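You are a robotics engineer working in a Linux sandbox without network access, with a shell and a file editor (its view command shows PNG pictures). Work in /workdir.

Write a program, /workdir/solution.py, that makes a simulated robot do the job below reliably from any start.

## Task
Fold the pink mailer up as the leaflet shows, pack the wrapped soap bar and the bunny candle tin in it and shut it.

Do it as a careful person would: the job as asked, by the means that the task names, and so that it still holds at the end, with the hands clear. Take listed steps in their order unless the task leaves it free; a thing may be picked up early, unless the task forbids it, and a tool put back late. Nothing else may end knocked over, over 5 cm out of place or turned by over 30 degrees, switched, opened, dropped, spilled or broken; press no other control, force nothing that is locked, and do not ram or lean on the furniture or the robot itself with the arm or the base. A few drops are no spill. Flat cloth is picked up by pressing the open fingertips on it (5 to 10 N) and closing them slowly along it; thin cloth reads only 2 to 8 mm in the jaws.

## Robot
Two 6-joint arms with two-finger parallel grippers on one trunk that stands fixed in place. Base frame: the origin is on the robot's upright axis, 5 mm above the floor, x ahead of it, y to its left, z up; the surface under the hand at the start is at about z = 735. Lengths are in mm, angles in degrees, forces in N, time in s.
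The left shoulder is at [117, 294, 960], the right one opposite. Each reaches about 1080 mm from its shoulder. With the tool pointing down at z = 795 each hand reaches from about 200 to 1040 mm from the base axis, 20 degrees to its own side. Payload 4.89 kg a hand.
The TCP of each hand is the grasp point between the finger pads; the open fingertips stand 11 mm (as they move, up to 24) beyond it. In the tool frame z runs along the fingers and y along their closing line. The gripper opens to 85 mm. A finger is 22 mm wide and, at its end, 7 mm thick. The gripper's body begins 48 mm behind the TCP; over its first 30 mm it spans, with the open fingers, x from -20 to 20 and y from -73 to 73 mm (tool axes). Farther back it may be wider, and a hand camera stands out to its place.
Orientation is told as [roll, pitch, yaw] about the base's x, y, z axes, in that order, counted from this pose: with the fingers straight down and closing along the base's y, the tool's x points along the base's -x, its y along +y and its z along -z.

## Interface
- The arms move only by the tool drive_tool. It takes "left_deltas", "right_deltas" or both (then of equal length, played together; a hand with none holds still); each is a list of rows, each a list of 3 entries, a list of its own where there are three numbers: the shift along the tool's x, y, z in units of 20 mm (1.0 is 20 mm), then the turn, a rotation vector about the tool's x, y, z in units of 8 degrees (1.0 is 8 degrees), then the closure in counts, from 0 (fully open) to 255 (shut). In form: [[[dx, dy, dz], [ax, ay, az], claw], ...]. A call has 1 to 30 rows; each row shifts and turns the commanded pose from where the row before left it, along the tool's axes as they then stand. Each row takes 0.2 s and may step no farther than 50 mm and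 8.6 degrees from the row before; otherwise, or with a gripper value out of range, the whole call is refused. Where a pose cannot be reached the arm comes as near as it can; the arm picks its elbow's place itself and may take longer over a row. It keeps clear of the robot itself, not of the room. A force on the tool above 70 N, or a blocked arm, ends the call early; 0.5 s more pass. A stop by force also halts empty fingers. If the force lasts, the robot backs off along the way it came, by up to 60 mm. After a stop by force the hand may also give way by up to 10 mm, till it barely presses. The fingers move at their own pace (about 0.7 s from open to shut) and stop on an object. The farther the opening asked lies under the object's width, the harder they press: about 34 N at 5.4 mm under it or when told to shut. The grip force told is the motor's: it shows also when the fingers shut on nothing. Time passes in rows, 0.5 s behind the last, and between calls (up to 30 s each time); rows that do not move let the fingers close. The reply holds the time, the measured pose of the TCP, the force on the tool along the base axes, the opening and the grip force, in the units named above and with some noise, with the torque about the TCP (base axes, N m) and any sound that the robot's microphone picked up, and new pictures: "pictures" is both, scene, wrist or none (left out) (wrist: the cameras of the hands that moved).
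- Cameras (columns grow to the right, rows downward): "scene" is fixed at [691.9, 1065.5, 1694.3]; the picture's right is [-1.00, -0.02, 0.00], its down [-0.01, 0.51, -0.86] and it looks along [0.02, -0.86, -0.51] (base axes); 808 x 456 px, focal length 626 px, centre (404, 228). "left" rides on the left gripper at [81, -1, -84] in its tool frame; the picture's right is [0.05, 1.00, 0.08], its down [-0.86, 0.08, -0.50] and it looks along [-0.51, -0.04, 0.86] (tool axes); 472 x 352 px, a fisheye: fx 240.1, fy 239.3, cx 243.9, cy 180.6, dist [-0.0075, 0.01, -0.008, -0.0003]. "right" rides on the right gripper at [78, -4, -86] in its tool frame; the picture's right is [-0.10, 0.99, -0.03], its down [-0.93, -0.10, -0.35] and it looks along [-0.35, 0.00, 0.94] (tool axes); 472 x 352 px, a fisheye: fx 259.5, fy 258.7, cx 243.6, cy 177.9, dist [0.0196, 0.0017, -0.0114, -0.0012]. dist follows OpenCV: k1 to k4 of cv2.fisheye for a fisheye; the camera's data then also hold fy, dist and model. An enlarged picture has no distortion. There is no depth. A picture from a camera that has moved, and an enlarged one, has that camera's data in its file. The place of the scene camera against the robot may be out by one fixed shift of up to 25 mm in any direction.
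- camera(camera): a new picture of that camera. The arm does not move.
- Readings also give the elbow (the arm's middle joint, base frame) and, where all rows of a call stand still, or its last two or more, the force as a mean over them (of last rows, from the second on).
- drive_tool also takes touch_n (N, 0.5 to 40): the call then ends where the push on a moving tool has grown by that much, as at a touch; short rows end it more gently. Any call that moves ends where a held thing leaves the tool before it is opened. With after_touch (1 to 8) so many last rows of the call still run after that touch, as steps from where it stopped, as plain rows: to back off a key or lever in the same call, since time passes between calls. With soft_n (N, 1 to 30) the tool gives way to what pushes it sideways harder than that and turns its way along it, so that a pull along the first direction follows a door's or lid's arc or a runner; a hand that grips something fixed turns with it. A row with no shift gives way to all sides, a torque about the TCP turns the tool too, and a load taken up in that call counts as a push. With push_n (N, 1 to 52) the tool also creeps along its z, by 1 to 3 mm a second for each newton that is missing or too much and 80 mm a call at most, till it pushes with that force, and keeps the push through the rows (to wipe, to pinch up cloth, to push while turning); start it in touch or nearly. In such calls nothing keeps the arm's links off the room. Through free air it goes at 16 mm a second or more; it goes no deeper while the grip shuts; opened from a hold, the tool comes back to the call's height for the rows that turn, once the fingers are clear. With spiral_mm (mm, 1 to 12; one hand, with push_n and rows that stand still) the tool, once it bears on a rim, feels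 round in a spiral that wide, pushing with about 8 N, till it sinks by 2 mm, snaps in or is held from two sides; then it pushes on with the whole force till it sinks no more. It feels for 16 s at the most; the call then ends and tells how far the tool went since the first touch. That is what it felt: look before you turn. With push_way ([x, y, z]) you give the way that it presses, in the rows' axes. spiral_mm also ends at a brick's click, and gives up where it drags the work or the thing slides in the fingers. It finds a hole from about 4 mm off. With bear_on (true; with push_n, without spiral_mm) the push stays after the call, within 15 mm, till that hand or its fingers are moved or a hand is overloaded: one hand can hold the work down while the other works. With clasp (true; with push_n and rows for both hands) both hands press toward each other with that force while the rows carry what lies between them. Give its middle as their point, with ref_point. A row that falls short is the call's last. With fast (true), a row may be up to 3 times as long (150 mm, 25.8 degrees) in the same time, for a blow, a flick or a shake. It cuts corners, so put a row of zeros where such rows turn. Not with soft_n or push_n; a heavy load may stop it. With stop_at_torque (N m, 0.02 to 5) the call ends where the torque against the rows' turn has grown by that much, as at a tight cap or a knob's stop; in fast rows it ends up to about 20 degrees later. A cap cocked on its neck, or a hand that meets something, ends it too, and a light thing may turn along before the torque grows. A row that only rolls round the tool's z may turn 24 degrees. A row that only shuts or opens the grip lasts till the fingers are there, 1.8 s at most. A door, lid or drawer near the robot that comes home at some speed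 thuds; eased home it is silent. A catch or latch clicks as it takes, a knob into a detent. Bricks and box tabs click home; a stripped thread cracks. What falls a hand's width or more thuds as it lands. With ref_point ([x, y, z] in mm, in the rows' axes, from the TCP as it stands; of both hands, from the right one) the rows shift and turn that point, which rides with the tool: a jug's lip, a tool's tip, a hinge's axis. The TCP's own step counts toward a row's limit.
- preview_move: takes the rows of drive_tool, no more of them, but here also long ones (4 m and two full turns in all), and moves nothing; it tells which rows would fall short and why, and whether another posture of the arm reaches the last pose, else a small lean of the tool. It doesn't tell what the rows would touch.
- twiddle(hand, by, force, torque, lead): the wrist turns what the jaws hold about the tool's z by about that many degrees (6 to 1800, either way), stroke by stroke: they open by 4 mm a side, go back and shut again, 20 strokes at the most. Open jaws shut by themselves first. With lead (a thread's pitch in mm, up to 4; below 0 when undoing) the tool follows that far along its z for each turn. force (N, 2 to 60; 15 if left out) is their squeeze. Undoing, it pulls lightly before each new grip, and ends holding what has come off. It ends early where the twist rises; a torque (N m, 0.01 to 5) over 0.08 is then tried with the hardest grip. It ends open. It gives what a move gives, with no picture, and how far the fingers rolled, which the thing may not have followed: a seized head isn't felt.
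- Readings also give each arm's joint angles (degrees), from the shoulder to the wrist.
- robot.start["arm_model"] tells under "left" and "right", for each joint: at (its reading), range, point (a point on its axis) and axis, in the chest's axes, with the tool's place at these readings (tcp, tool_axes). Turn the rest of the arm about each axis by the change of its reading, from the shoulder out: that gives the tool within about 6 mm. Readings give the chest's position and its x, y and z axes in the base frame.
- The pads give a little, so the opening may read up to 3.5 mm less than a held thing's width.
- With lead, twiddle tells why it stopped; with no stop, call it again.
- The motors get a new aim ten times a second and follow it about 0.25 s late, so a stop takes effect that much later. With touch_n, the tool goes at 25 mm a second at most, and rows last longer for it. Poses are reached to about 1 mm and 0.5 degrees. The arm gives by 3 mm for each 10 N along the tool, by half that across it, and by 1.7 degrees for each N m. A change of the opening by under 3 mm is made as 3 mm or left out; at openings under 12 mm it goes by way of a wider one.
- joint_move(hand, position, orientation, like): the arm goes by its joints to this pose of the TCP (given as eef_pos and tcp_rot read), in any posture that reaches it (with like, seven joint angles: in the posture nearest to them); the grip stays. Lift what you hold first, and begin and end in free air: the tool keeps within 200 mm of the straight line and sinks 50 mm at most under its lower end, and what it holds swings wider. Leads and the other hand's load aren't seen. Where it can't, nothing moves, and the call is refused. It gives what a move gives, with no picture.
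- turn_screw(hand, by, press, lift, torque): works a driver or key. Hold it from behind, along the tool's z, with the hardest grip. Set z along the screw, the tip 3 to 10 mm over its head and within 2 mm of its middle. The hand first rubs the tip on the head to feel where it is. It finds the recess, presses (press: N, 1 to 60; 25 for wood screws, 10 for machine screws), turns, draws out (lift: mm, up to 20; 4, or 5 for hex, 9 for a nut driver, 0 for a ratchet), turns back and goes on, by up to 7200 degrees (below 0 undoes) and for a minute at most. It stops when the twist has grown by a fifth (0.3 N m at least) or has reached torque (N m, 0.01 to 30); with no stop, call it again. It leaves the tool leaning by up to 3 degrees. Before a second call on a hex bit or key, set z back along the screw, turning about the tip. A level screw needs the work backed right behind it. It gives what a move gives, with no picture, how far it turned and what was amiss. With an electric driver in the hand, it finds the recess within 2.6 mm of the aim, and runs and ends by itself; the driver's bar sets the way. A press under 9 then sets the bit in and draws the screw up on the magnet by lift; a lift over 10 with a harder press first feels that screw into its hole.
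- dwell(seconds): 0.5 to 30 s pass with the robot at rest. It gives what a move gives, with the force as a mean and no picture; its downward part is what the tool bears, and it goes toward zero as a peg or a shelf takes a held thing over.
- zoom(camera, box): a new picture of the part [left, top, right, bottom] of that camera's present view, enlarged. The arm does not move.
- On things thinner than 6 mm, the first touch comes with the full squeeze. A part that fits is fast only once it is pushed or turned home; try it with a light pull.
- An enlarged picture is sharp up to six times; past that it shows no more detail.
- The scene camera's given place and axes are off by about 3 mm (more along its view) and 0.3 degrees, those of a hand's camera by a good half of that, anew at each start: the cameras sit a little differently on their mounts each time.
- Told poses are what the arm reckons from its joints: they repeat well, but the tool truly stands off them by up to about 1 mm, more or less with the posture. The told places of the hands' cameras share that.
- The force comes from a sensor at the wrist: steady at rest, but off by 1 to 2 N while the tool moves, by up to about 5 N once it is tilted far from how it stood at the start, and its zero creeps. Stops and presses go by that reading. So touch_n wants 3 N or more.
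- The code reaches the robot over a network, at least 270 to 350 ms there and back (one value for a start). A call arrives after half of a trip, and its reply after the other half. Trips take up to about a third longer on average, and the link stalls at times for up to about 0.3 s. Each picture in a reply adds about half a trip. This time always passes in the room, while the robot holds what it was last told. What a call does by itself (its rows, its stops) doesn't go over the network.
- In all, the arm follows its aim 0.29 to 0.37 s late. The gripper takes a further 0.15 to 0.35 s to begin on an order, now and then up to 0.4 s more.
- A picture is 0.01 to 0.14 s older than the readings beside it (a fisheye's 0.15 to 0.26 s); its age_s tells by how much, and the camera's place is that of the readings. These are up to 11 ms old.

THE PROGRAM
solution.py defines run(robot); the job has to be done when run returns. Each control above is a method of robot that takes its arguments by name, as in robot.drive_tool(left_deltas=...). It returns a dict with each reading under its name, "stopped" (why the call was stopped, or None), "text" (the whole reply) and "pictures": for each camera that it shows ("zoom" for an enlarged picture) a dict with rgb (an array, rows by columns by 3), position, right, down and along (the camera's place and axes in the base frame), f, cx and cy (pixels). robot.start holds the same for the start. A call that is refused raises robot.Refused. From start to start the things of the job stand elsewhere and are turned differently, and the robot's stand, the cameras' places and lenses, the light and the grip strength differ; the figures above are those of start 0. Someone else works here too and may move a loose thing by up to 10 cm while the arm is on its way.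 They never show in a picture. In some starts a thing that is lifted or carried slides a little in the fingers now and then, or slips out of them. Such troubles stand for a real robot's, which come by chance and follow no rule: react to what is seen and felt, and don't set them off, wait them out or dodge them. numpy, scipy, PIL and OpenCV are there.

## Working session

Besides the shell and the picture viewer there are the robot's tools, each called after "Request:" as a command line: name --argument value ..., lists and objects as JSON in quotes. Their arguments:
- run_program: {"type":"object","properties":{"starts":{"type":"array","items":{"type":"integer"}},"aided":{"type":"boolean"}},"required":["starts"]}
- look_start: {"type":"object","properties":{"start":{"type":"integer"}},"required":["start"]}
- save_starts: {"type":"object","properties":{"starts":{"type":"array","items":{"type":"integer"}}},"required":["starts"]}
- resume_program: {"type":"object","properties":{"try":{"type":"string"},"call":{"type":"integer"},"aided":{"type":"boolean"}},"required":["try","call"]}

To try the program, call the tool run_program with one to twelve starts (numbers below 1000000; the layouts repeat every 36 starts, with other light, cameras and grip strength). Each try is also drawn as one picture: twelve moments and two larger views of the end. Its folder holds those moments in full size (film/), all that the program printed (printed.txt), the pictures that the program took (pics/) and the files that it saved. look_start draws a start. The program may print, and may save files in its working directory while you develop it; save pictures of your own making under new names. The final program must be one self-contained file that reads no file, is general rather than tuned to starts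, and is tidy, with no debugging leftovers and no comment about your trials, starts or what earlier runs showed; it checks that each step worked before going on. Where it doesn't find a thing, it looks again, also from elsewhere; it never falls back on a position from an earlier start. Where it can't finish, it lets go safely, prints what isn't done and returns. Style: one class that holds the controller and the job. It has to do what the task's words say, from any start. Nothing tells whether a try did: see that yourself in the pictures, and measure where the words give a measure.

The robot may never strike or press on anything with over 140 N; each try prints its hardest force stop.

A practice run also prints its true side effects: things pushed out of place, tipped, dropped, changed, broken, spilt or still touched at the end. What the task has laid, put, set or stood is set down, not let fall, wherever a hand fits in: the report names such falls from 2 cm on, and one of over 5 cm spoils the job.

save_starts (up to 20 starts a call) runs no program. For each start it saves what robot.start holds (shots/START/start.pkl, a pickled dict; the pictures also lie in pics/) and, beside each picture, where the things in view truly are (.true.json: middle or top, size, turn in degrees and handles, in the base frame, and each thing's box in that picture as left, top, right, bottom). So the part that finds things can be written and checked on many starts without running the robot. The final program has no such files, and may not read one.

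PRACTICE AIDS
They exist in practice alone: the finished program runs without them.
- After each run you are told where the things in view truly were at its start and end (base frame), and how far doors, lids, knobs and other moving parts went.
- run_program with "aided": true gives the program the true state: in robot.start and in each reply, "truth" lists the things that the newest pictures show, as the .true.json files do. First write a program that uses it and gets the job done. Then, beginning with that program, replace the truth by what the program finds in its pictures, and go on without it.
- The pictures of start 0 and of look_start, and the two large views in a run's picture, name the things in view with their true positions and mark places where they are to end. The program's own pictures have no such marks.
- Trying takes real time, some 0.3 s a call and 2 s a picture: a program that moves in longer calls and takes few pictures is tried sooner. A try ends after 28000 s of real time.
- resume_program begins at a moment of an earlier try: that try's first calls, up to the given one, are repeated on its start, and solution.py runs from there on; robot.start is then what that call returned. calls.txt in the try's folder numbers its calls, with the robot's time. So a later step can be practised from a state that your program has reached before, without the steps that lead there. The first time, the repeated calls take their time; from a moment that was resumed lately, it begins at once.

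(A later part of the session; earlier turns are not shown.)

Request:
run_program --starts '[245,281,284,271,262,252,253,254]' --aided true

```text
start 245: the program ran to its end; ended at 733 s after 279 calls; force stops 0; side effects: none; picture: runs/054_start245/film.png
truly, at the start (base frame, mm): pink mailer middle [504.0, -307.0, 747.0], turned -158.0 degrees; wrapped soap bar middle [804.0, -122.0, 757.0], turned 91.0 degrees; pink mailer inside top [506.0, -311.0, 749.0], turned -158.0 degrees; bunny candle tin middle [394.0, -602.0, 755.0], turned 154.0 degrees; pink mailer right back ear middle [431.0, -425.0, 747.0], turned to 0.0 degrees (shut 90.0, open 0.0); pink mailer right lid wing middle [469.0, -499.0, 747.0], turned to 0.0 degrees (shut 90.0, open 0.0); pink mailer right wall top middle [356.0, -367.0, 747.0], turned to -0.0 degrees (shut 90.0, open 0.0); pink mailer right outer wall middle [388.0, -354.0, 747.0], turned to -0.0 degrees (shut 90.0, open 0.0); pink mailer right inner wall middle [325.0, -380.0, 747.0], turned to -0.0 degrees (shut 90.0, open 0.0); pink mailer back wall middle [535.0, -384.0, 747.0], turned to -0.0 degrees (shut 90.0, open 0.0); pink mailer lid middle [566.0, -459.0, 747.0], turned to -0.0 degrees (shut 90.0, open 0.0); pink mailer left front ear middle [577.0, -189.0, 747.0], turned to -0.0 degrees (shut 90.0, open 0.0); pink mailer right front ear middle [369.0, -274.0, 747.0], turned to -0.0 degrees (shut 90.0, open 0.0); striped carousel roof middle [646.0, 106.0, 772.0], turned -83.0 degrees; pink mailer tuck flap middle [596.0, -531.0, 747.0], turned to -0.0 degrees (shut 90.0, open 0.0); pink mailer front wall middle [473.0, -230.0, 747.0], turned to 0.0 degrees (shut 90.0, open 0.0)
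truly, at the end (base frame, mm): pink mailer left wall top middle [526.0, -125.0, 810.0], turned to 92.9 degrees (shut 90.0, open 0.0); pink mailer right wall top middle [479.0, -299.0, 810.0], turned to 93.2 degrees (shut 90.0, open 0.0); pink mailer left lid wing middle [525.0, -135.0, 785.0], turned to 94.2 degrees (shut 90.0, open 0.0); pink mailer right lid wing middle [483.0, -290.0, 785.0], turned to 94.5 degrees (shut 90.0, open 0.0); pink mailer left outer wall middle [527.0, -122.0, 779.0], turned to 89.6 degrees (shut 90.0, open 0.0); pink mailer right outer wall middle [478.0, -302.0, 779.0], turned to 89.6 degrees (shut 90.0, open 0.0); pink mailer left inner wall middle [525.0, -128.0, 779.0], turned to 86.5 degrees (shut 90.0, open 0.0); pink mailer right inner wall middle [480.0, -295.0, 779.0], turned to 86.2 degrees (shut 90.0, open 0.0); pink mailer lid middle [503.0, -212.0, 808.0], turned to 91.4 degrees (shut 90.0, open 0.0); pink mailer front wall middle [452.0, -198.0, 779.0], turned to 89.3 degrees (shut 90.0, open 0.0); pink mailer back wall middle [552.0, -225.0, 779.0], turned to 91.0 degrees (shut 90.0, open 0.0); striped carousel roof middle [646.0, 106.0, 772.0], turned -83.0 degrees; flowered carousel column middle [568.0, 278.0, 805.0], turned -102.0 degrees
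truly, parts that move: pink mailer right back ear turns from 90 (shut) to 0 (open) degrees: 0 at the start, -16.1 to 153.4 on the way, 89.5 at the end; pink mailer right lid wing turns from 90 (shut) to 0 (open) degrees: 0 at the start, 0 to 166.2 on the way, 94.5 at the end; pink mailer right wall top turns from 90 (shut) to 0 (open) degrees: -0 at the start, -0.8 to 94.9 on the way, 93.2 at the end; pink mailer right outer wall turns from 90 (shut) to 0 (open) degrees: -0 at the start, -0.1 to 90.4 on the way, 89.6 at the end; pink mailer right inner wall turns from 90 (shut) to 0 (open) degrees: -0 at the start, -0 to 128.5 on the way, 86.2 at the end; pink mailer back wall turns from 90 (shut) to 0 (open) degrees: -0 at the start, -0 to 145.1 on the way, 91 at the end; pink mailer lid turns from 90 (shut) to 0 (open) degrees: -0 at the start, -2.8 to 91.5 on the way, 91.4 at the end; pink mailer left front ear turns from 90 (shut) to 0 (open) degrees: -0 at the start, -17 to 159.8 on the way, 89.4 at the end
The mailer is packed and shut.

start 281: the program ran to its end; ended at 827 s after 294 calls; force stops 0; side effects: none; picture: runs/054_start281/film.png
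truly, at the start (base frame, mm): pink mailer middle [504.0, -307.0, 747.0], turned -158.0 degrees; wrapped soap bar middle [804.0, -122.0, 757.0], turned 91.0 degrees; pink mailer inside top [506.0, -311.0, 749.0], turned -158.0 degrees; bunny candle tin middle [394.0, -602.0, 755.0], turned 154.0 degrees; striped carousel roof middle [646.0, 106.0, 772.0], turned -83.0 degrees; pink mailer left front ear middle [577.0, -189.0, 747.0], turned to -0.0 degrees (shut 90.0, open 0.0); flowered carousel column middle [568.0, 278.0, 805.0], turned -102.0 degrees; pink mailer right back ear middle [431.0, -425.0, 747.0], turned to 0.0 degrees (shut 90.0, open 0.0); pink mailer right inner wall middle [325.0, -380.0, 747.0], turned to -0.0 degrees (shut 90.0, open 0.0); pink mailer right lid wing middle [469.0, -499.0, 747.0], turned to 0.0 degrees (shut 90.0, open 0.0); pink mailer front wall middle [473.0, -230.0, 747.0], turned to 0.0 degrees (shut 90.0, open 0.0); pink mailer right wall top middle [356.0, -367.0, 747.0], turned to -0.0 degrees (shut 90.0, open 0.0); pink mailer right outer wall middle [388.0, -354.0, 747.0], turned to -0.0 degrees (shut 90.0, open 0.0); pink mailer left wall top middle [652.0, -246.0, 747.0], turned to -0.0 degrees (shut 90.0, open 0.0); pink mailer left inner wall middle [683.0, -234.0, 747.0], turned to -0.0 degrees (shut 90.0, open 0.0); pink mailer left outer wall middle [620.0, -260.0, 747.0], turned to -0.0 degrees (shut 90.0, open 0.0)
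truly, at the end (base frame, mm): pink mailer right wall top middle [485.0, -306.0, 810.0], turned to 92.7 degrees (shut 90.0, open 0.0); pink mailer left wall top middle [530.0, -131.0, 810.0], turned to 93.5 degrees (shut 90.0, open 0.0); pink mailer right lid wing middle [489.0, -296.0, 785.0], turned to 94.7 degrees (shut 90.0, open 0.0); pink mailer left lid wing middle [529.0, -141.0, 785.0], turned to 95.3 degrees (shut 90.0, open 0.0); pink mailer right outer wall middle [484.0, -309.0, 779.0], turned to 89.6 degrees (shut 90.0, open 0.0); pink mailer right inner wall middle [486.0, -302.0, 779.0], turned to 86.7 degrees (shut 90.0, open 0.0); pink mailer left outer wall middle [531.0, -128.0, 779.0], turned to 89.6 degrees (shut 90.0, open 0.0); pink mailer left inner wall middle [529.0, -135.0, 779.0], turned to 85.8 degrees (shut 90.0, open 0.0); pink mailer lid middle [508.0, -218.0, 808.0], turned to 91.4 degrees (shut 90.0, open 0.0); pink mailer front wall middle [457.0, -205.0, 779.0], turned to 89.3 degrees (shut 90.0, open 0.0); pink mailer tuck flap middle [460.0, -206.0, 778.0], turned to 88.2 degrees (shut 90.0, open 0.0); pink mailer back wall middle [557.0, -231.0, 779.0], turned to 91.0 degrees (shut 90.0, open 0.0); striped carousel roof middle [646.0, 106.0, 772.0], turned -83.0 degrees; flowered carousel column middle [568.0, 278.0, 805.0], turned -102.0 degrees
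truly, parts that move: pink mailer left front ear turns from 90 (shut) to 0 (open) degrees: -0 at the start, -22.4 to 159.8 on the way, 89.4 at the end; pink mailer right back ear turns from 90 (shut) to 0 (open) degrees: 0 at the start, -19.6 to 156.1 on the way, 89.5 at the end; pink mailer right inner wall turns from 90 (shut) to 0 (open) degrees: -0 at the start, -0 to 129.2 on the way, 86.7 at the end; pink mailer right lid wing turns from 90 (shut) to 0 (open) degrees: 0 at the start, 0 to 166.2 on the way, 94.7 at the end; pink mailer front wall turns from 90 (shut) to 0 (open) degrees: 0 at the start, 0 to 147.5 on the way, 89.3 at the end; pink mailer right wall top turns from 90 (shut) to 0 (open) degrees: -0 at the start, -0.8 to 94.9 on the way, 92.7 at the end; pink mailer right outer wall turns from 90 (shut) to 0 (open) degrees: -0 at the start, -0 to 90.4 on the way, 89.6 at the end; pink mailer left wall top turns from 90 (shut) to 0 (open) degrees: -0 at the start, -0.8 to 94.8 on the way, 93.5 at the end
The mailer is packed and shut.

start 284: the program ran to its end; ended at 812 s after 300 calls; force stops 0; side effects: none; picture: runs/054_start284/film.png
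truly, at the start (base frame, mm): pink mailer middle [664.0, -231.0, 749.0], turned 159.0 degrees; wrapped soap bar middle [806.0, -466.0, 758.0], turned -133.0 degrees; pink mailer inside top [663.0, -235.0, 751.0], turned 159.0 degrees; bunny candle tin middle [820.0, 132.0, 756.0], turned 175.0 degrees; pink mailer right lid wing middle [508.0, -348.0, 749.0], turned to 0.0 degrees (shut 90.0, open 0.0); pink mailer tuck flap middle [579.0, -458.0, 749.0], turned to -0.0 degrees (shut 90.0, open 0.0); pink mailer lid middle [606.0, -385.0, 749.0], turned to -0.0 degrees (shut 90.0, open 0.0); pink mailer right back ear middle [530.0, -268.0, 749.0], turned to 0.0 degrees (shut 90.0, open 0.0); pink mailer back wall middle [635.0, -309.0, 749.0], turned to -0.0 degrees (shut 90.0, open 0.0); pink mailer left lid wing middle [704.0, -422.0, 749.0], turned to 0.0 degrees (shut 90.0, open 0.0); pink mailer right outer wall middle [547.0, -187.0, 749.0], turned to -0.0 degrees (shut 90.0, open 0.0); pink mailer right wall top middle [515.0, -175.0, 749.0], turned to -0.0 degrees (shut 90.0, open 0.0); pink mailer right front ear middle [588.0, -115.0, 749.0], turned to -0.0 degrees (shut 90.0, open 0.0); pink mailer right inner wall middle [483.0, -163.0, 749.0], turned to -0.0 degrees (shut 90.0, open 0.0); striped carousel roof middle [649.0, 344.0, 773.0], turned -124.0 degrees; pink mailer left back ear middle [741.0, -347.0, 749.0], turned to 0.0 degrees (shut 90.0, open 0.0)
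truly, at the end (base frame, mm): pink mailer left wall top middle [622.0, 9.0, 812.0], turned to 92.8 degrees (shut 90.0, open 0.0); pink mailer right wall top middle [565.0, -162.0, 812.0], turned to 92.6 degrees (shut 90.0, open 0.0); pink mailer right lid wing middle [569.0, -153.0, 787.0], turned to 93.1 degrees (shut 90.0, open 0.0); pink mailer left lid wing middle [621.0, -1.0, 787.0], turned to 94.6 degrees (shut 90.0, open 0.0); pink mailer left outer wall middle [624.0, 12.0, 781.0], turned to 89.6 degrees (shut 90.0, open 0.0); pink mailer right outer wall middle [563.0, -165.0, 781.0], turned to 89.6 degrees (shut 90.0, open 0.0); pink mailer right inner wall middle [566.0, -158.0, 781.0], turned to 86.8 degrees (shut 90.0, open 0.0); pink mailer left inner wall middle [621.0, 6.0, 781.0], turned to 86.6 degrees (shut 90.0, open 0.0); pink mailer lid middle [594.0, -76.0, 810.0], turned to 91.4 degrees (shut 90.0, open 0.0); pink mailer front wall middle [544.0, -59.0, 780.0], turned to 89.2 degrees (shut 90.0, open 0.0); pink mailer tuck flap middle [547.0, -60.0, 780.0], turned to 88.2 degrees (shut 90.0, open 0.0); pink mailer back wall middle [642.0, -92.0, 781.0], turned to 91.2 degrees (shut 90.0, open 0.0); striped carousel roof middle [649.0, 344.0, 773.0], turned -124.0 degrees
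truly, parts that move: pink mailer right lid wing turns from 90 (shut) to 0 (open) degrees: 0 at the start, 0 to 162.4 on the way, 93.1 at the end; pink mailer tuck flap turns from 90 (shut) to 0 (open) degrees: -0 at the start, -0 to 116.6 on the way, 88.2 at the end; pink mailer lid turns from 90 (shut) to 0 (open) degrees: -0 at the start, -2.8 to 91.5 on the way, 91.4 at the end; pink mailer right back ear turns from 90 (shut) to 0 (open) degrees: 0 at the start, -37.9 to 155.9 on the way, 89.5 at the end; pink mailer back wall turns from 90 (shut) to 0 (open) degrees: -0 at the start, -0 to 150.8 on the way, 91.2 at the end; pink mailer left lid wing turns from 90 (shut) to 0 (open) degrees: 0 at the start, 0 to 165.1 on the way, 94.6 at the end; pink mailer right outer wall turns from 90 (shut) to 0 (open) degrees: -0 at the start, -0.1 to 90.5 on the way, 89.6 at the end; pink mailer right wall top turns from 90 (shut) to 0 (open) degrees: -0 at the start, -0.7 to 94.9 on the way, 92.6 at the end
Could not pack the soap: the load has slipped out of the jaws.
The mailer is packed and shut.

start 271: the program ran to its end; ended at 850 s after 312 calls; force stops 0; side effects: none; picture: runs/054_start271/film.png
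truly, at the start (base frame, mm): pink mailer middle [640.0, -447.0, 749.0], turned 58.0 degrees; wrapped soap bar middle [705.0, -681.0, 759.0], turned 6.0 degrees; pink mailer inside top [636.0, -445.0, 750.0], turned 58.0 degrees; bunny candle tin middle [691.0, -198.0, 756.0], turned 23.0 degrees; pink mailer left inner wall middle [537.0, -612.0, 749.0], turned to -0.0 degrees (shut 90.0, open 0.0); pink mailer left back ear middle [511.0, -500.0, 749.0], turned to 0.0 degrees (shut 90.0, open 0.0); pink mailer left lid wing middle [445.0, -449.0, 749.0], turned to 0.0 degrees (shut 90.0, open 0.0); pink mailer left wall top middle [555.0, -583.0, 749.0], turned to -0.0 degrees (shut 90.0, open 0.0); pink mailer left outer wall middle [573.0, -553.0, 749.0], turned to -0.0 degrees (shut 90.0, open 0.0); pink mailer left front ear middle [649.0, -586.0, 749.0], turned to -0.0 degrees (shut 90.0, open 0.0); pink mailer back wall middle [569.0, -403.0, 749.0], turned to -0.0 degrees (shut 90.0, open 0.0); pink mailer lid middle [500.0, -360.0, 749.0], turned to -0.0 degrees (shut 90.0, open 0.0); pink mailer right lid wing middle [556.0, -271.0, 749.0], turned to 0.0 degrees (shut 90.0, open 0.0); pink mailer tuck flap middle [434.0, -319.0, 749.0], turned to -0.0 degrees (shut 90.0, open 0.0); striped carousel roof middle [775.0, 147.0, 770.0], turned -79.0 degrees; pink mailer right back ear middle [630.0, -309.0, 749.0], turned to 0.0 degrees (shut 90.0, open 0.0)
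truly, at the end (base frame, mm): pink mailer right wall top middle [527.0, -284.0, 812.0], turned to 92.8 degrees (shut 90.0, open 0.0); pink mailer left wall top middle [579.0, -111.0, 812.0], turned to 92.7 degrees (shut 90.0, open 0.0); pink mailer right lid wing middle [531.0, -275.0, 787.0], turned to 92.8 degrees (shut 90.0, open 0.0); pink mailer left lid wing middle [578.0, -121.0, 787.0], turned to 93.8 degrees (shut 90.0, open 0.0); pink mailer right outer wall middle [526.0, -287.0, 781.0], turned to 89.6 degrees (shut 90.0, open 0.0); pink mailer left outer wall middle [580.0, -108.0, 781.0], turned to 89.6 degrees (shut 90.0, open 0.0); pink mailer right inner wall middle [528.0, -280.0, 781.0], turned to 86.5 degrees (shut 90.0, open 0.0); pink mailer left inner wall middle [578.0, -115.0, 781.0], turned to 86.6 degrees (shut 90.0, open 0.0); pink mailer lid middle [554.0, -198.0, 810.0], turned to 91.4 degrees (shut 90.0, open 0.0); pink mailer front wall middle [504.0, -183.0, 780.0], turned to 89.2 degrees (shut 90.0, open 0.0); pink mailer back wall middle [602.0, -212.0, 781.0], turned to 91.2 degrees (shut 90.0, open 0.0); striped carousel roof middle [775.0, 147.0, 770.0], turned -79.0 degrees
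truly, parts that move: pink mailer left inner wall turns from 90 (shut) to 0 (open) degrees: -0 at the start, -0 to 132.1 on the way, 86.6 at the end; pink mailer left back ear turns from 90 (shut) to 0 (open) degrees: 0 at the start, -43.6 to 157.4 on the way, 89.5 at the end; pink mailer left lid wing turns from 90 (shut) to 0 (open) degrees: 0 at the start, 0 to 163.3 on the way, 93.8 at the end; pink mailer left wall top turns from 90 (shut) to 0 (open) degrees: -0 at the start, -0.7 to 94 on the way, 92.7 at the end; pink mailer left outer wall turns from 90 (shut) to 0 (open) degrees: -0 at the start, -0.1 to 90.5 on the way, 89.6 at the end; pink mailer left front ear turns from 90 (shut) to 0 (open) degrees: -0 at the start, -46.8 to 159.4 on the way, 89.4 at the end; pink mailer back wall turns from 90 (shut) to 0 (open) degrees: -0 at the start, -0 to 152 on the way, 91.2 at the end; pink mailer lid turns from 90 (shut) to 0 (open) degrees: -0 at the start, -8.7 to 91.4 on the way, 91.4 at the end
The mailer is packed and shut.

start 262: the program ran to its end; ended at 886 s after 333 calls; force stops 1, the hardest at 70 N; side effects: none; picture: runs/054_start262/film.png
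truly, at the start (base frame, mm): pink mailer middle [671.0, -468.0, 748.0], turned 63.0 degrees; wrapped soap bar middle [712.0, -105.0, 756.0], turned 107.0 degrees; pink mailer inside top [668.0, -466.0, 750.0], turned 63.0 degrees; bunny candle tin middle [809.0, -690.0, 756.0], turned -17.0 degrees; pink mailer left lid wing middle [477.0, -486.0, 748.0], turned to 0.0 degrees (shut 90.0, open 0.0); pink mailer left back ear middle [547.0, -531.0, 748.0], turned to 0.0 degrees (shut 90.0, open 0.0); pink mailer left outer wall middle [614.0, -579.0, 748.0], turned to -0.0 degrees (shut 90.0, open 0.0); pink mailer left wall top middle [598.0, -610.0, 748.0], turned to -0.0 degrees (shut 90.0, open 0.0); pink mailer left inner wall middle [582.0, -640.0, 748.0], turned to -0.0 degrees (shut 90.0, open 0.0); pink mailer lid middle [525.0, -393.0, 748.0], turned to -0.0 degrees (shut 90.0, open 0.0); pink mailer back wall middle [598.0, -430.0, 748.0], turned to -0.0 degrees (shut 90.0, open 0.0); pink mailer tuck flap middle [456.0, -357.0, 748.0], turned to -0.0 degrees (shut 90.0, open 0.0); pink mailer left front ear middle [692.0, -606.0, 748.0], turned to -0.0 degrees (shut 90.0, open 0.0); pink mailer right lid wing middle [574.0, -299.0, 748.0], turned to 0.0 degrees (shut 90.0, open 0.0); pink mailer front wall middle [745.0, -506.0, 748.0], turned to 0.0 degrees (shut 90.0, open 0.0); striped carousel roof middle [811.0, 76.0, 771.0], turned -119.0 degrees
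truly, at the end (base frame, mm): pink mailer left wall top middle [536.0, -136.0, 811.0], turned to 92.6 degrees (shut 90.0, open 0.0); pink mailer right wall top middle [563.0, -314.0, 811.0], turned to 85.5 degrees (shut 90.0, open 0.0); pink mailer left lid wing middle [539.0, -145.0, 786.0], turned to 94.4 degrees (shut 90.0, open 0.0); pink mailer right lid wing middle [563.0, -304.0, 786.0], turned to 95.3 degrees (shut 90.0, open 0.0); pink mailer left outer wall middle [535.0, -133.0, 780.0], turned to 89.6 degrees (shut 90.0, open 0.0); pink mailer right outer wall middle [563.0, -318.0, 780.0], turned to 89.6 degrees (shut 90.0, open 0.0); pink mailer right inner wall middle [562.0, -310.0, 781.0], turned to 93.8 degrees (shut 90.0, open 0.0); pink mailer left inner wall middle [536.0, -140.0, 780.0], turned to 86.7 degrees (shut 90.0, open 0.0); pink mailer lid middle [549.0, -225.0, 809.0], turned to 91.4 degrees (shut 90.0, open 0.0); pink mailer front wall middle [498.0, -233.0, 779.0], turned to 89.2 degrees (shut 90.0, open 0.0); pink mailer back wall middle [599.0, -217.0, 780.0], turned to 91.2 degrees (shut 90.0, open 0.0); striped carousel roof middle [811.0, 76.0, 771.0], turned -119.0 degrees
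truly, parts that move: pink mailer left lid wing turns from 90 (shut) to 0 (open) degrees: 0 at the start, -0.1 to 165.2 on the way, 94.4 at the end; pink mailer left back ear turns from 90 (shut) to 0 (open) degrees: 0 at the start, -45.1 to 156.9 on the way, 89.5 at the end; pink mailer left outer wall turns from 90 (shut) to 0 (open) degrees: -0 at the start, -0.1 to 90.4 on the way, 89.6 at the end; pink mailer left wall top turns from 90 (shut) to 0 (open) degrees: -0 at the start, -0.8 to 93.9 on the way, 92.6 at the end; pink mailer left inner wall turns from 90 (shut) to 0 (open) degrees: -0 at the start, -0 to 134.9 on the way, 86.7 at the end; pink mailer lid turns from 90 (shut) to 0 (open) degrees: -0 at the start, -9.5 to 91.4 on the way, 91.4 at the end; pink mailer back wall turns from 90 (shut) to 0 (open) degrees: -0 at the start, -0 to 152.4 on the way, 91.2 at the end; pink mailer tuck flap turns from 90 (shut) to 0 (open) degrees: -0 at the start, -0 to 120.6 on the way, 88.2 at the end
Could not move the mailer to a free spot: a move was stopped (stopped in row 23 (right hand): the force on the tool passed its limit at 70 N (the readings are from after the stop); the commanded pose is now the measured one).
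The mailer is packed and shut.

start 252: the program ran to its end; ended at 703 s after 265 calls; force stops 2, the hardest at 79 N; side effects: gift mailer flap is still touched; gift mailer left dust is still touched; picture: runs/054_start252/film.png
truly, at the start (base frame, mm): pink mailer middle [690.0, -296.0, 736.0], turned 119.0 degrees; wrapped soap bar middle [683.0, -604.0, 745.0], turned 40.0 degrees; pink mailer inside top [687.0, -298.0, 738.0], turned 119.0 degrees; bunny candle tin middle [845.0, -77.0, 744.0], turned 120.0 degrees; pink mailer tuck flap middle [479.0, -414.0, 736.0], turned to -0.0 degrees (shut 90.0, open 0.0); pink mailer left lid wing middle [598.0, -468.0, 736.0], turned to 0.0 degrees (shut 90.0, open 0.0); pink mailer right inner wall middle [596.0, -127.0, 736.0], turned to -0.0 degrees (shut 90.0, open 0.0); striped carousel roof middle [756.0, 145.0, 760.0], turned -60.0 degrees; pink mailer lid middle [546.0, -376.0, 736.0], turned to -0.0 degrees (shut 90.0, open 0.0); pink mailer right wall top middle [612.0, -157.0, 736.0], turned to -0.0 degrees (shut 90.0, open 0.0); pink mailer right front ear middle [706.0, -158.0, 736.0], turned to -0.0 degrees (shut 90.0, open 0.0); pink mailer right outer wall middle [629.0, -187.0, 736.0], turned to -0.0 degrees (shut 90.0, open 0.0); pink mailer left back ear middle [674.0, -434.0, 736.0], turned to 0.0 degrees (shut 90.0, open 0.0); pink mailer right lid wing middle [495.0, -284.0, 736.0], turned to 0.0 degrees (shut 90.0, open 0.0); pink mailer back wall middle [617.0, -337.0, 736.0], turned to -0.0 degrees (shut 90.0, open 0.0); flowered carousel column middle [816.0, 259.0, 791.0], turned -68.0 degrees
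truly, at the end (base frame, mm): pink mailer middle [570.0, -114.0, 736.0], turned -132.0 degrees; wrapped soap bar middle [598.0, -87.0, 748.0], turned 137.0 degrees; pink mailer inside top [573.0, -117.0, 738.0], turned -132.0 degrees; bunny candle tin middle [551.0, -153.0, 747.0], turned 142.0 degrees; pink mailer right lid wing middle [518.0, -207.0, 842.0], turned to 20.3 degrees (shut 90.0, open 0.0); pink mailer left wall top middle [630.0, -47.0, 799.0], turned to 94.2 degrees (shut 90.0, open 0.0); pink mailer left front ear middle [609.0, -27.0, 767.0], turned to 89.4 degrees (shut 90.0, open 0.0); pink mailer left inner wall middle [628.0, -50.0, 768.0], turned to 85.1 degrees (shut 90.0, open 0.0); pink mailer left outer wall middle [633.0, -44.0, 768.0], turned to 89.6 degrees (shut 90.0, open 0.0); pink mailer left lid wing middle [670.0, -73.0, 852.0], turned to -46.2 degrees (shut 90.0, open 0.0); pink mailer right wall top middle [509.0, -181.0, 799.0], turned to 94.8 degrees (shut 90.0, open 0.0); pink mailer lid middle [593.0, -135.0, 845.0], turned to 22.8 degrees (shut 90.0, open 0.0); pink mailer front wall middle [531.0, -79.0, 768.0], turned to 89.4 degrees (shut 90.0, open 0.0); pink mailer right outer wall middle [507.0, -183.0, 768.0], turned to 89.6 degrees (shut 90.0, open 0.0); pink mailer tuck flap middle [560.0, -105.0, 902.0], turned to 42.6 degrees (shut 90.0, open 0.0); pink mailer right inner wall middle [512.0, -178.0, 768.0], turned to 84.5 degrees (shut 90.0, open 0.0)
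truly, parts that move: pink mailer tuck flap turns from 90 (shut) to 0 (open) degrees: -0 at the start, -0 to 71.9 on the way, 42.6 at the end; pink mailer left lid wing turns from 90 (shut) to 0 (open) degrees: 0 at the start, -56 to 0.2 on the way, -46.2 at the end; pink mailer right inner wall turns from 90 (shut) to 0 (open) degrees: -0 at the start, -0 to 109.7 on the way, 84.5 at the end; pink mailer lid turns from 90 (shut) to 0 (open) degrees: -0 at the start, -0 to 27.6 on the way, 22.8 at the end; pink mailer right wall top turns from 90 (shut) to 0 (open) degrees: -0 at the start, -0.7 to 98 on the way, 94.8 at the end; pink mailer right front ear turns from 90 (shut) to 0 (open) degrees: -0 at the start, -28.2 to 161.5 on the way, 89.4 at the end; pink mailer right outer wall turns from 90 (shut) to 0 (open) degrees: -0 at the start, -0 to 90.4 on the way, 89.6 at the end; pink mailer left back ear turns from 90 (shut) to 0 (open) degrees: 0 at the start, -30.7 to 155.4 on the way, 89.5 at the end
Could not fold the lid's right wing: a move was stopped (stopped in row 15 (right hand): the force on the tool passed its limit at 79 N (the readings are from after the stop); the commanded pose is now the measured one).
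Could not fold the lid's right wing: the mailer is not where it was.

start 253: the program ran to its end; ended at 859 s after 345 calls; force stops 0; side effects: none; picture: runs/054_start253/film.png
truly, at the start (base frame, mm): pink mailer middle [829.0, 301.0, 743.0], turned 153.0 degrees; wrapped soap bar middle [982.0, -15.0, 751.0], turned 142.0 degrees; pink mailer inside top [827.0, 297.0, 744.0], turned 153.0 degrees; bunny candle tin middle [762.0, 530.0, 750.0], turned -171.0 degrees; striped carousel roof middle [591.0, 614.0, 765.0], turned -115.0 degrees; pink mailer right inner wall middle [656.0, 389.0, 743.0], turned to -0.0 degrees (shut 90.0, open 0.0); pink mailer right wall top middle [686.0, 373.0, 743.0], turned to -0.0 degrees (shut 90.0, open 0.0); flowered carousel column middle [460.0, 779.0, 792.0], turned -110.0 degrees; pink mailer right outer wall middle [718.0, 358.0, 743.0], turned to -0.0 degrees (shut 90.0, open 0.0); pink mailer right front ear middle [766.0, 425.0, 743.0], turned to -0.0 degrees (shut 90.0, open 0.0); pink mailer right back ear middle [692.0, 279.0, 743.0], turned to 0.0 degrees (shut 90.0, open 0.0); carousel ceiling plate middle [685.0, 783.0, 752.0], turned -32.0 degrees; pink mailer right lid wing middle [661.0, 202.0, 743.0], turned to 0.0 degrees (shut 90.0, open 0.0)
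truly, at the end (base frame, mm): pink mailer middle [611.0, 180.0, 743.0], turned -72.0 degrees; wrapped soap bar middle [671.0, -25.0, 751.0], turned -161.0 degrees; pink mailer inside top [614.0, 181.0, 744.0], turned -72.0 degrees; bunny candle tin middle [762.0, 530.0, 750.0], turned -171.0 degrees; pink mailer tuck flap middle [646.0, 192.0, 928.0], turned to 36.0 degrees (shut 90.0, open 0.0); pink mailer lid middle [661.0, 197.0, 856.0], turned to 0.0 degrees (shut 90.0, open 0.0); pink mailer left lid wing middle [628.0, 296.0, 855.0], turned to 0.1 degrees (shut 90.0, open 0.0); pink mailer right lid wing middle [694.0, 97.0, 855.0], turned to 0.1 degrees (shut 90.0, open 0.0); pink mailer left wall top middle [582.0, 266.0, 805.0], turned to 92.9 degrees (shut 90.0, open 0.0); pink mailer right wall top middle [639.0, 94.0, 806.0], turned to 91.9 degrees (shut 90.0, open 0.0); pink mailer front wall middle [562.0, 164.0, 774.0], turned to 90.8 degrees (shut 90.0, open 0.0); pink mailer back wall middle [660.0, 196.0, 774.0], turned to 89.3 degrees (shut 90.0, open 0.0); pink mailer left inner wall middle [583.0, 262.0, 775.0], turned to 86.4 degrees (shut 90.0, open 0.0); pink mailer left outer wall middle [581.0, 269.0, 774.0], turned to 89.6 degrees (shut 90.0, open 0.0); pink mailer right inner wall middle [638.0, 98.0, 775.0], turned to 87.5 degrees (shut 90.0, open 0.0); pink mailer right outer wall middle [640.0, 91.0, 774.0], turned to 89.6 degrees (shut 90.0, open 0.0)
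truly, parts that move: pink mailer right inner wall turns from 90 (shut) to 0 (open) degrees: -0 at the start, -0 to 132.1 on the way, 87.5 at the end; pink mailer right wall top turns from 90 (shut) to 0 (open) degrees: -0 at the start, -0.7 to 94.2 on the way, 91.9 at the end; pink mailer right outer wall turns from 90 (shut) to 0 (open) degrees: -0 at the start, -0 to 90.5 on the way, 89.6 at the end; pink mailer right front ear turns from 90 (shut) to 0 (open) degrees: -0 at the start, -50.1 to 167.2 on the way, 89.5 at the end; pink mailer right back ear turns from 90 (shut) to 0 (open) degrees: 0 at the start, -46.1 to 156.6 on the way, 89.4 at the end; pink mailer right lid wing turns from 90 (shut) to 0 (open) degrees: 0 at the start, 0 to 0.1 on the way, 0.1 at the end; pink mailer back wall turns from 90 (shut) to 0 (open) degrees: -0 at the start, -0 to 152.6 on the way, 89.3 at the end; pink mailer lid turns from 90 (shut) to 0 (open) degrees: -0 at the start, -9.9 to 10.4 on the way, 0 at the end
Could not fold the right ears in: the fold ('front ear', 1) stands at -30 degrees.
Could not pack the soap: the soap was not found.
Could not pack the soap: the soap was not found.

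start 254: the program ran to its end; ended at 711 s after 275 calls; force stops 0; side effects: none; picture: runs/054_start254/film.png
truly, at the start (base frame, mm): pink mailer middle [640.0, -140.0, 741.0], turned 109.0 degrees; wrapped soap bar middle [744.0, 88.0, 750.0], turned 68.0 degrees; pink mailer inside top [636.0, -141.0, 742.0], turned 109.0 degrees; bunny candle tin middle [709.0, -437.0, 749.0], turned -135.0 degrees; pink mailer right inner wall middle [578.0, 44.0, 741.0], turned to -0.0 degrees (shut 90.0, open 0.0); pink mailer right wall top middle [589.0, 11.0, 741.0], turned to -0.0 degrees (shut 90.0, open 0.0); pink mailer right outer wall middle [600.0, -22.0, 741.0], turned to -0.0 degrees (shut 90.0, open 0.0); pink mailer right back ear middle [527.0, -60.0, 741.0], turned to 0.0 degrees (shut 90.0, open 0.0); pink mailer right front ear middle [681.0, -7.0, 741.0], turned to -0.0 degrees (shut 90.0, open 0.0); pink mailer left lid wing middle [518.0, -292.0, 741.0], turned to 0.0 degrees (shut 90.0, open 0.0); pink mailer left back ear middle [599.0, -273.0, 741.0], turned to 0.0 degrees (shut 90.0, open 0.0); striped carousel roof middle [647.0, 267.0, 765.0], turned -73.0 degrees; pink mailer left inner wall middle [702.0, -324.0, 741.0], turned to -0.0 degrees (shut 90.0, open 0.0); pink mailer left wall top middle [691.0, -292.0, 741.0], turned to -0.0 degrees (shut 90.0, open 0.0); pink mailer right lid wing middle [451.0, -93.0, 741.0], turned to 0.0 degrees (shut 90.0, open 0.0); pink mailer left outer wall middle [680.0, -259.0, 741.0], turned to -0.0 degrees (shut 90.0, open 0.0)
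truly, at the end (base frame, mm): pink mailer left wall top middle [481.0, -14.0, 804.0], turned to 93.4 degrees (shut 90.0, open 0.0); pink mailer right wall top middle [451.0, -191.0, 804.0], turned to 93.3 degrees (shut 90.0, open 0.0); pink mailer left lid wing middle [481.0, -24.0, 779.0], turned to 95.2 degrees (shut 90.0, open 0.0); pink mailer right lid wing middle [454.0, -183.0, 778.0], turned to 92.8 degrees (shut 90.0, open 0.0); pink mailer left outer wall middle [482.0, -10.0, 773.0], turned to 89.6 degrees (shut 90.0, open 0.0); pink mailer right outer wall middle [450.0, -195.0, 773.0], turned to 89.6 degrees (shut 90.0, open 0.0); pink mailer left inner wall middle [480.0, -17.0, 773.0], turned to 85.9 degrees (shut 90.0, open 0.0); pink mailer right inner wall middle [451.0, -188.0, 773.0], turned to 86.1 degrees (shut 90.0, open 0.0); pink mailer lid middle [466.0, -103.0, 802.0], turned to 91.4 degrees (shut 90.0, open 0.0); pink mailer front wall middle [415.0, -94.0, 772.0], turned to 89.2 degrees (shut 90.0, open 0.0); pink mailer tuck flap middle [418.0, -94.0, 771.0], turned to 88.2 degrees (shut 90.0, open 0.0); pink mailer back wall middle [516.0, -111.0, 772.0], turned to 91.2 degrees (shut 90.0, open 0.0); striped carousel roof middle [647.0, 267.0, 765.0], turned -73.0 degrees
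truly, parts that move: pink mailer right inner wall turns from 90 (shut) to 0 (open) degrees: -0 at the start, -0 to 128.9 on the way, 86.1 at the end; pink mailer right wall top turns from 90 (shut) to 0 (open) degrees: -0 at the start, -0.7 to 95 on the way, 93.3 at the end; pink mailer right outer wall turns from 90 (shut) to 0 (open) degrees: -0 at the start, -0 to 90.5 on the way, 89.6 at the end; pink mailer right back ear turns from 90 (shut) to 0 (open) degrees: 0 at the start, -37.9 to 156.8 on the way, 89.5 at the end; pink mailer right front ear turns from 90 (shut) to 0 (open) degrees: -0 at the start, -32.9 to 158.2 on the way, 89.4 at the end; pink mailer left lid wing turns from 90 (shut) to 0 (open) degrees: 0 at the start, 0 to 165.4 on the way, 95.2 at the end; pink mailer left back ear turns from 90 (shut) to 0 (open) degrees: 0 at the start, -37.9 to 155.3 on the way, 89.5 at the end; pink mailer left inner wall turns from 90 (shut) to 0 (open) degrees: -0 at the start, -0 to 131.2 on the way, 85.9 at the end
The mailer is packed and shut.
```

```bash
cd /workdir && ./S 054 | cut -c1-200; ./L 252 12 | cut -c1-220 | head -40; ./L 262 2 | cut -c1-220| head -24
```

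```text
## 054_start245  spot -22 [ 515.3 -206.7 746.1 -102. ] [280. 590.] 1
END t732 P@[-0.2 -1.4 0.3] y0.4 t0 lbe=90 lfe=89 liw=86 llw=94 low=90 lwt=93 l=91 rbe=90 rfe=89 riw=86 rlw=94 row=90 rwt=93
## 054_start252  spot 33 [ 551. -198.5 733. -106. ] [205. 575.] 1
FAIL 13 ('a move was stopped (stopped in row 15 (right hand): the force on the tool passed its limit at 79 N (the readings are from after the stop); the commanded pose is now the measured one)')
FAIL 13 ('the mailer is not where it was')
FAIL 13 ('a move was stopped (stopped in row 16 (right hand): the force on the tool passed its limit at 72 N (the readings are from after the stop); the commanded pose is now the measured one)')
END t703 P@[-42.9 -5.1 1.3] y-10.3 t0 fw=89 lbe=90 lfe=89 liw=85 llw=-49 low=90 lwt=94 l=23 rbe=90 rlw=20 rwt=95 tf=42
## 054_start253  spot 19 [609.2 177.5 741.7 -74. ] [145. 530.] -1
FAIL 6 ("the fold ('front ear', 1) stands at -30 degrees")
FAIL 10 ('the soap was not found')
FAIL 10 ('the soap was not found')
FAIL 10 ('the soap was not found')
END t858 P@[0.4 0.2 2.4] y-0.4 t0 bw=89 fw=91 lbe=89 lfe=90 liw=86 low=90 lwt=93 rwt=92 tf=36
## 054_start254  spot 14 [478.3 -99.7 739.2 -98. ] [235. 530.] 1
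END t710 P@[ 0.4 -0.3 1.2] y-0.2 t0 lbe=90 lfe=89 liw=86 llw=95 low=90 lwt=93 rbe=90 rfe=89 riw=86 rlw=93 row=90 rwt=93
## 054_start262  spot 18 [ 542.6 -194.6 744.8 -86. ] [145. 590.] 1
FAIL 2 ('a move was stopped (stopped in row 23 (right hand): the force on the tool passed its limit at 70 N (the readings are from after the stop); the commanded pose is now the measured one)')
END t885 P@[ 0.5 -1.3 -0.2] y0.1 t0 fw=89 lbe=90 lfe=89 liw=87 llw=94 low=90 lwt=93 l=91 rbe=90 riw=94 rlw=95 row=90 rwt=86 tf=88
## 054_start271  spot 15 [ 558. -199.6 744. -106. ] [220. 545.] 1
END t849 P@[ 0.1 -0.6 1.2] y-0.4 t0 lfe=89 liw=87 llw=94 low=90 lwt=93 l=91 rbe=90 rfe=89 riw=86 rlw=93 row=90 rwt=93
## 054_start281  spot -24 [ 514.8 -221.5 745.5 -102. ] [280. 575.] 1
END t826 P@[-0.3 -0.9 1. ] y0.3 t0 lfe=89 liw=86 llw=95 low=90 lwt=94 l=91 rbe=90 rfe=89 riw=87 rlw=95 row=90 rwt=93
## 054_start284  spot 26 [ 597.8 -74.2 744.9 -106. ] [265. 560.] 1
FAIL 10 ('the load has slipped out of the jaws')
END t810 P@[-0.1 1.1 1.4] y0.1 t0 lbe=90 lfe=89 liw=87 llw=95 low=90 lwt=93 l=91 rfe=89 riw=87 rlw=93 row=90 rwt=93
## /workdir/runs/054_start252
== 12 pack the tin #0 call 209 t576 cpu22 [542.5 -196.4 734.7 -110.6]
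 plan tin [843.7 -79.1 733. 90. ] room24 g-1 [120. -11. 19.1] [-215. -17.6 60.7]
 plan tin [843.7 -79.1 733. 90. ] room24 g-1 [120. -11. 19.1] [-215. -17.6 60.7]
 plan tin [846.2 -76.6 734.7 90. ] room22 g-1 [120. -11. 19.1] [-215. -17.6 60.7]
#216 convey:1418 l e[0 0 0] F[0 0 -2] o49 B@[-214.4 -10.4 45.3] y-90.4 t0 
#217 convey:1418 l e[0 0 1] F[1 -1 -2] o49 B@[35.2 2. 89.3] y-89.4 t14 
 ! 218 stopped in row 16 (left hand): the force on the tool changed by as muc
#218 lower:726 l e[0 0 0] F[1 -1 -1] o49 B@[35.2 2. 18.3] y-89.4 t14 
#219 grip:678 l e[0 0 0] F[0 -1 -1] o58 B@[35.5 1.1 12.3] y-90.4 t0 
 scan ld 1.6267550526130907
 fit#225 n2 q0.91 ld:2 | P@[0.8 -0.5 1.3] y0.6 t0 bw=89 fw=89 lwt=93 rbe=89 rfe=89 riw=86 row=90 rwt=93 tf=34
 contents 6130 -65.0 56.0
== 13 fold the lid's right wing #0 call 225 t619 cpu24 [542.8 -195.4 734.7 -110.6]
 scan ld 0.4631316137540644
 fit#228 n2 q0.91 ld:1 | P@[0.7 -0.6 1.3] y0.8 t0 lfe=89 liw=86 low=90 lwt=93 rfe=89 riw=86 row=90 rwt=93 tf=34
#231 hold:714 l e[-1 0 9] F[0 -4 17] o0 
#232 hold:719 l e[0 1 16] F[0 -6 33] o0 
 scan ld 0.01467640014923588
 fit#233 n1 q0.93 ld:-0 | P@[-0.4 0.1 1.3] y0.9 t0 bw=89 fw=89 lbe=90 lfe=90 liw=86 low=90 lwt=93 rwt=93 tf=34
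 ! 235 stopped in row 15 (right hand): the force on the tool passed its limit
#235 fold_wing:1489 r e[2 -1 3] F[5 -3 8] o0 B@[3.5 -3.2 16.3] y-97.2 t1 P@[-32.9 -3.2 4.3] y-7.2 t1 llw=-56 l=28 rlw=6 W@[-70.7 6. 14.3] y-98.2 t1 
FAIL 13 RuntimeError('a move was stopped (stopped in row 15 (right hand): the force on the tool passed its limit at 79 N (the readings are from after the stop); the commanded pose is now the measured one)')
#236 withdraw:742 l e[0 -1 0] F[1 -1 -2] o0 B@[-2.9 -3.5 12.3] y-98.2 t0 P@[-42.4 -3.6 1.3] y-9.2 t0 bw=91 llw=-38 l=21 W@[-79.6 6.9 13.3] y-100.2 t0 
#238 withdraw:742 r e[-1 -1 2] F[-3 -2 5] o0 B@[-4.4 -5.2 12.3] y-99.2 t0 P@[-43.9 -5.2 1.3] y-10.2 t0 l=16 W@[-81.1 5.2 13.3] y-101.2 t0 
 scan ld 18
 scan rw 15
 fit#242 n2 q0.79 ld:19 | P@[0.6 0.1 1.3] y0.3 t0 fw=89 lbe=90 lfe=89 liw=85 llw=-38 low=90 lwt=94 l=16 rlw=6 row=90 rwt=93 tf=35
== 13 fold the lid's right wing #1 call 242 t656 cpu26 [553.2 -152.4 734.7 -121.3]
 scan ld 18
 fit#245 n2 q0.77 ld:18 | P@[0.5 1.8 1.3] y0.6 t0 lfe=89 liw=85 llw=-38 low=90 lwt=94 l=16 rfe=89 riw=86 rlw=6 row=90 rwt=93 tf=35
#248 hold:714 l e[0 0 9] F[0 -3 20] o0 
#249 hold:719 l e[0 1 16] F[1 -5 34] o0 
 scan ld 15
 fit#250 n1 q0.32 ld:1 | P@[0.3 -0.3 1.3] y-0.1 t0 bw=91 fw=89 lbe=90 lfe=90 liw=85 llw=-38 low=90 lwt=94 l=16 rlw=6 rwt=93 tf=35
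 scan ld 15
 fit#250 n1 q0.38 ld:-2 | P@[0.2 -0.4 1.3] y-0.0 t0 bw=91 fw=89 lbe=90 lfe=90 liw=85 llw=-38 low=90 lwt=94 l=16 rlw=6 rwt=93 tf=35
FAIL 13 RuntimeError('the mailer is not where it was')
 scan ld 17.672745082224733
 scan rw 6
## /workdir/runs/054_start262
== 2 move the mailer to a free spot #0 call 25 t61 cpu4 [673.8 -464.7 748.2 62.6]
 spot 18 [542.6 -194.6 744.8 -86. ] [145. 590.] 1
 plan soap [715.7 -102.5 744.8 105.9] room25 g1 [-74.1 5.5 -19.2] [429.8 221.8 60.4]
 plan soap [713.9 -103.8 748.2 107.1] room25 g1 [-72.9 5.9 -19.1] [429.8 221.8 60.4]
#31 grip:678 r e[0 0 1] F[0 -1 0] o46 W@[337.9 129.7 7.8] y44.4 t0 
#32 convey:1418 r e[0 1 0] F[1 -2 0] o46 W@[435.8 223.3 40.8] y1.4 t1 
 ! 33 stopped in row 8 (right hand): the force on the tool changed by as muc
#33 lower:726 r e[0 0 0] F[-1 -2 2] o46 W@[435.8 223.3 8.8] y1.4 t0 
 fit#37 n1 q0.99 | P@[-1. 3.5 -0.2] y0.5 t0 fw=91 lfe=-24 rfe=-24
 ! 41 stopped in row 23 (right hand): the force on the tool passed its limit
#41 carry:1217 r e[0 0 0] F[0 0 0] o3 P@[185.1 242.1 1.8] y-148.6 t1 fw=85 
FAIL 2 RuntimeError('a move was stopped (stopped in row 23 (right hand): the force on the tool passed its limit at 70 N (the readings are from after the stop); the commanded pose is now the measured one)')
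 ! 42 stopped in row 3 (right hand): the force on the tool changed by as muc
#42 lower:726 r e[0 0 0] F[0 0 2] o3 P@[186. 242.5 -0.2] y-148.6 t0 
== 2 move the mailer to a free spot #1 call 46 t126 cpu8 [673.8 -464.7 748.2 62.6]
#49 overview:1022 r e[4 1 0] F[0 0 0] o85 l e[0 0 0] F[0 0 -1] o85 
 fit#54 n6 q0.91 | P@[0.4 -1.1 -0.2] y0.0 t0 fw=85 lfe=-24 rfe=-24
 spot 22 [548.1 -222.3 748.2 -82. ] [160. 560.] 1
 fit#56 n1 q0.92 | P@[1.6 -3.1 -0.2] y0.0 t0 fw=85 lfe=-24 rfe=-24
#58 grip:678 r e[0 -1 0] F[1 0 0] o3 fw=90 
#59 carry:1217 r e[0 -1 1] F[0 1 1] o3 P@[35.5 -0.5 0.8] y4.0 t0 
 scan ft 90
 scan rfe -24
```

```bash
cd /workdir && ./L 253 2 | cut -c1-220 | grep -v "lift_flap\|hold:" | head -80
```

```text
## /workdir/runs/054_start253
== 2 move the mailer to a free spot #0 call 25 t62 cpu4 [827.4 300.3 740.6 152.9]
 spot 19 [609.2 177.5 741.7 -74. ] [145. 530.] -1
 fit#27 n1 q0.93 | P@[-1.3 -0.2 2.4] y0.2 t0 fw=91 lfe=-26 rfe=-26
#29 grip:678 l e[0 0 -1] F[-1 0 1] o3 fw=90 
#31 carry:1217 l e[0 0 1] F[0 0 0] o3 P@[138.6 208.4 2.4] y133.1 t1 
 scan ft 87
 scan rfe -27
 scan lfe -27
 fit#36 n2 q0.93 ft:90 | P@[0. -1.8 2.4] y0.2 t0 fw=90 lfe=-26 rfe=-26
== 3 measure the mailer's place #0 call 36 t97 cpu9 [610.7 178.5 740.6 -74.2]
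 fit#51 n6 q0.97 ft:91 | P@[0.2 0.3 2.4] y0.0 t0 fw=90 lfe=-26 rfe=-26 [0.1 1.9 0.4 -0.1 -0.2 -0.3] [-1.9 -0.8 3.6 -0. 0. -0.3]
== 4 curl the tuck flap #0 call 51 t136 cpu9 [608.7 178.1 740.6 -74. ]
 scan ft 91.50286412343776
 fit#57 n1 q0.97 ft:91 | P@[-0.1 0.6 2.4] y0.0 t0 fw=90 lfe=-26 rfe=-26
 scan ft 91.5515040392368
 scan tk 36
 fit#65 n1 q0.97 ft:92 | P@[0.3 0.5 2.4] y-0.1 t0 fw=90 lfe=-26 rfe=-26
== 5 fold the back wall up #0 call 65 t171 cpu10 [607.5 178.2 740.6 -73.9]
#66 fold_back_wall:1250 l e[-1 0 -1] F[-2 0 -1] o0 tf=36 
#67 fold_back_wall:1251 l e[-1 4 5] F[0 14 13] o0 bw=95 l=10 tf=24 
#68 fold_back_wall:1253 l e[0 -1 -1] F[-1 -1 -1] o0 bw=46 l=1 tf=36 
#74 fold_back_wall:1256 l e[0 0 0] F[-1 1 0] o0 bw=98 l=6 
#75 fold_back_wall:1257 l e[0 0 0] F[1 1 2] o0 bw=109 
#76 fold_back_wall:1258 l e[0 0 1] F[0 1 3] o0 bw=126 l=1 
#77 fold_back_wall:1259 l e[0 8 9] F[-4 19 17] o0 bw=147 lbe=-22 rbe=-22 
#80 fold_back_wall:1261 l e[1 1 0] F[0 0 0] o85 bw=91 rbe=-24 
#82 gather:706 r e[0 -1 0] F[0 0 0] o85 l e[0 1 0] F[0 0 0] o85 lbe=-24 
 scan bk 91.53975842196404
 scan ft 89.34030998513916
 scan rbe -21
 scan lbe -21
 fit#84 n2 q0.92 bk:92 ft:89 | P@[0.7 0. 2.4] y0.3 t0 lbe=-24 lfe=-26 rbe=-24 rfe=-26 tf=36
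== 6 fold the right ears in #0 call 84 t236 cpu13 [606.7 177.7 740.6 -73.3]
 scan bk 91.5011559835466
 scan ft 24
 fit#89 n1 q0.87 bk:92 ft:91 | P@[0.8 0.8 2.4] y0.1 t0 bw=91 fw=88 lbe=-24 lfe=-26 rfe=-26 tf=36
#93 fold_ears:1279 r e[1 -1 0] F[-1 0 0] o0 bw=86 rbe=157 
#94 fold_ears:1280 r e[1 -1 0] F[0 0 0] o0 rbe=88 
#97 fold_ears:1279 r e[1 0 0] F[-1 1 1] o0 P@[-0.3 3.9 2.4] y1.2 t0 fw=82 rfe=167 
#98 fold_ears:1280 r e[1 -1 0] F[-1 -1 1] o0 rfe=93 
 scan bk 86.3474792550137
 scan ft 83.07746175450283
 scan rbe 90
 scan rfe -30
 fit#103 n2 q0.85 bk:86 ft:83 | P@[0.5 -0.3 2.4] y0.1 t0 lbe=-24 lfe=-26 rbe=88 rfe=93 tf=36
FAIL 6 RuntimeError("the fold ('front ear', 1) stands at -30 degrees")
 scan bk 86.24836204054272
 scan ft 82.86810628796
 scan rbe 90
 scan rfe 96
 fit#106 n2 q0.94 bk:86 ft:83 | P@[0.3 -0.2 2.4] y0.2 t0 lbe=-24 lfe=-26 rbe=88 rfe=93 tf=36
== 6 fold the right ears in #1 call 106 t297 cpu18 [610.1 179.4 740.6 -72.2]
 scan bk 86.59087211947018
 scan ft 18
 fit#111 n1 q0.70 bk:87 ft:80 | P@[0.9 -0.3 2.4] y0.3 t0 bw=86 fw=82 lbe=-24 lfe=-26 rfe=93 tf=36
#115 fold_ears:1279 r e[1 -1 0] F[0 -1 0] o0 bw=83 rbe=155 
#116 fold_ears:1280 r e[1 -1 0] F[-1 0 0] o0 rbe=91 rfe=73 
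#119 fold_ears:1279 r e[1 0 0] F[0 1 1] o0 rfe=159 
#120 fold_ears:1280 r e[0 -1 0] F[-1 0 1] o0 rfe=93 
 scan bk 83.01060279351834
 scan ft 83.57329839008621
 scan rbe 93
 scan rfe 93
 fit#125 n2 q0.94 bk:83 ft:84 | P@[0.6 -0.2 2.4] y0.2 t0 lbe=-24 lfe=-26 rbe=91 rfe=93 tf=36
== 7 fold the left ears in #0 call 125 t352 cpu20 [610. 179.6 740.6 -72.2]
 scan bk 83.22346844935618
 scan ft 84
 fit#130 n1 q0.86 bk:83 ft:84 | P@[0.2 -0.7 2.4] y-0.1 t0 bw=83 fw=82 lfe=-26 rbe=91 rfe=93 tf=36
#134 fold_ears:1279 l e[0 0 0] F[-1 -1 0] o0 bw=86 lbe=158 
#135 fold_ears:1280 l e[0 0 0] F[1 0 -1] o0 lbe=91 
#138 fold_ears:1279 l e[0 0 1] F[0 1 0] o0 fw=85 lfe=159 
#139 fold_ears:1280 l e[0 0 0] F[0 0 -1] o0 lfe=88 
 scan bk 85.71069605017243
 scan ft 86.54590651201534
 scan lbe 90
 scan lfe 90
 fit#144 n2 q0.95 bk:86 ft:86 | P@[0.6 -0.4 2.4] y0.1 t0 lbe=91 lfe=88 rbe=91 rfe=93 tf=36
== 8 roll the right side wall in #0 call 144 t407 cpu23 [610.2 179.7 740.6 -72.1]
 scan bk 85.976434216507
```

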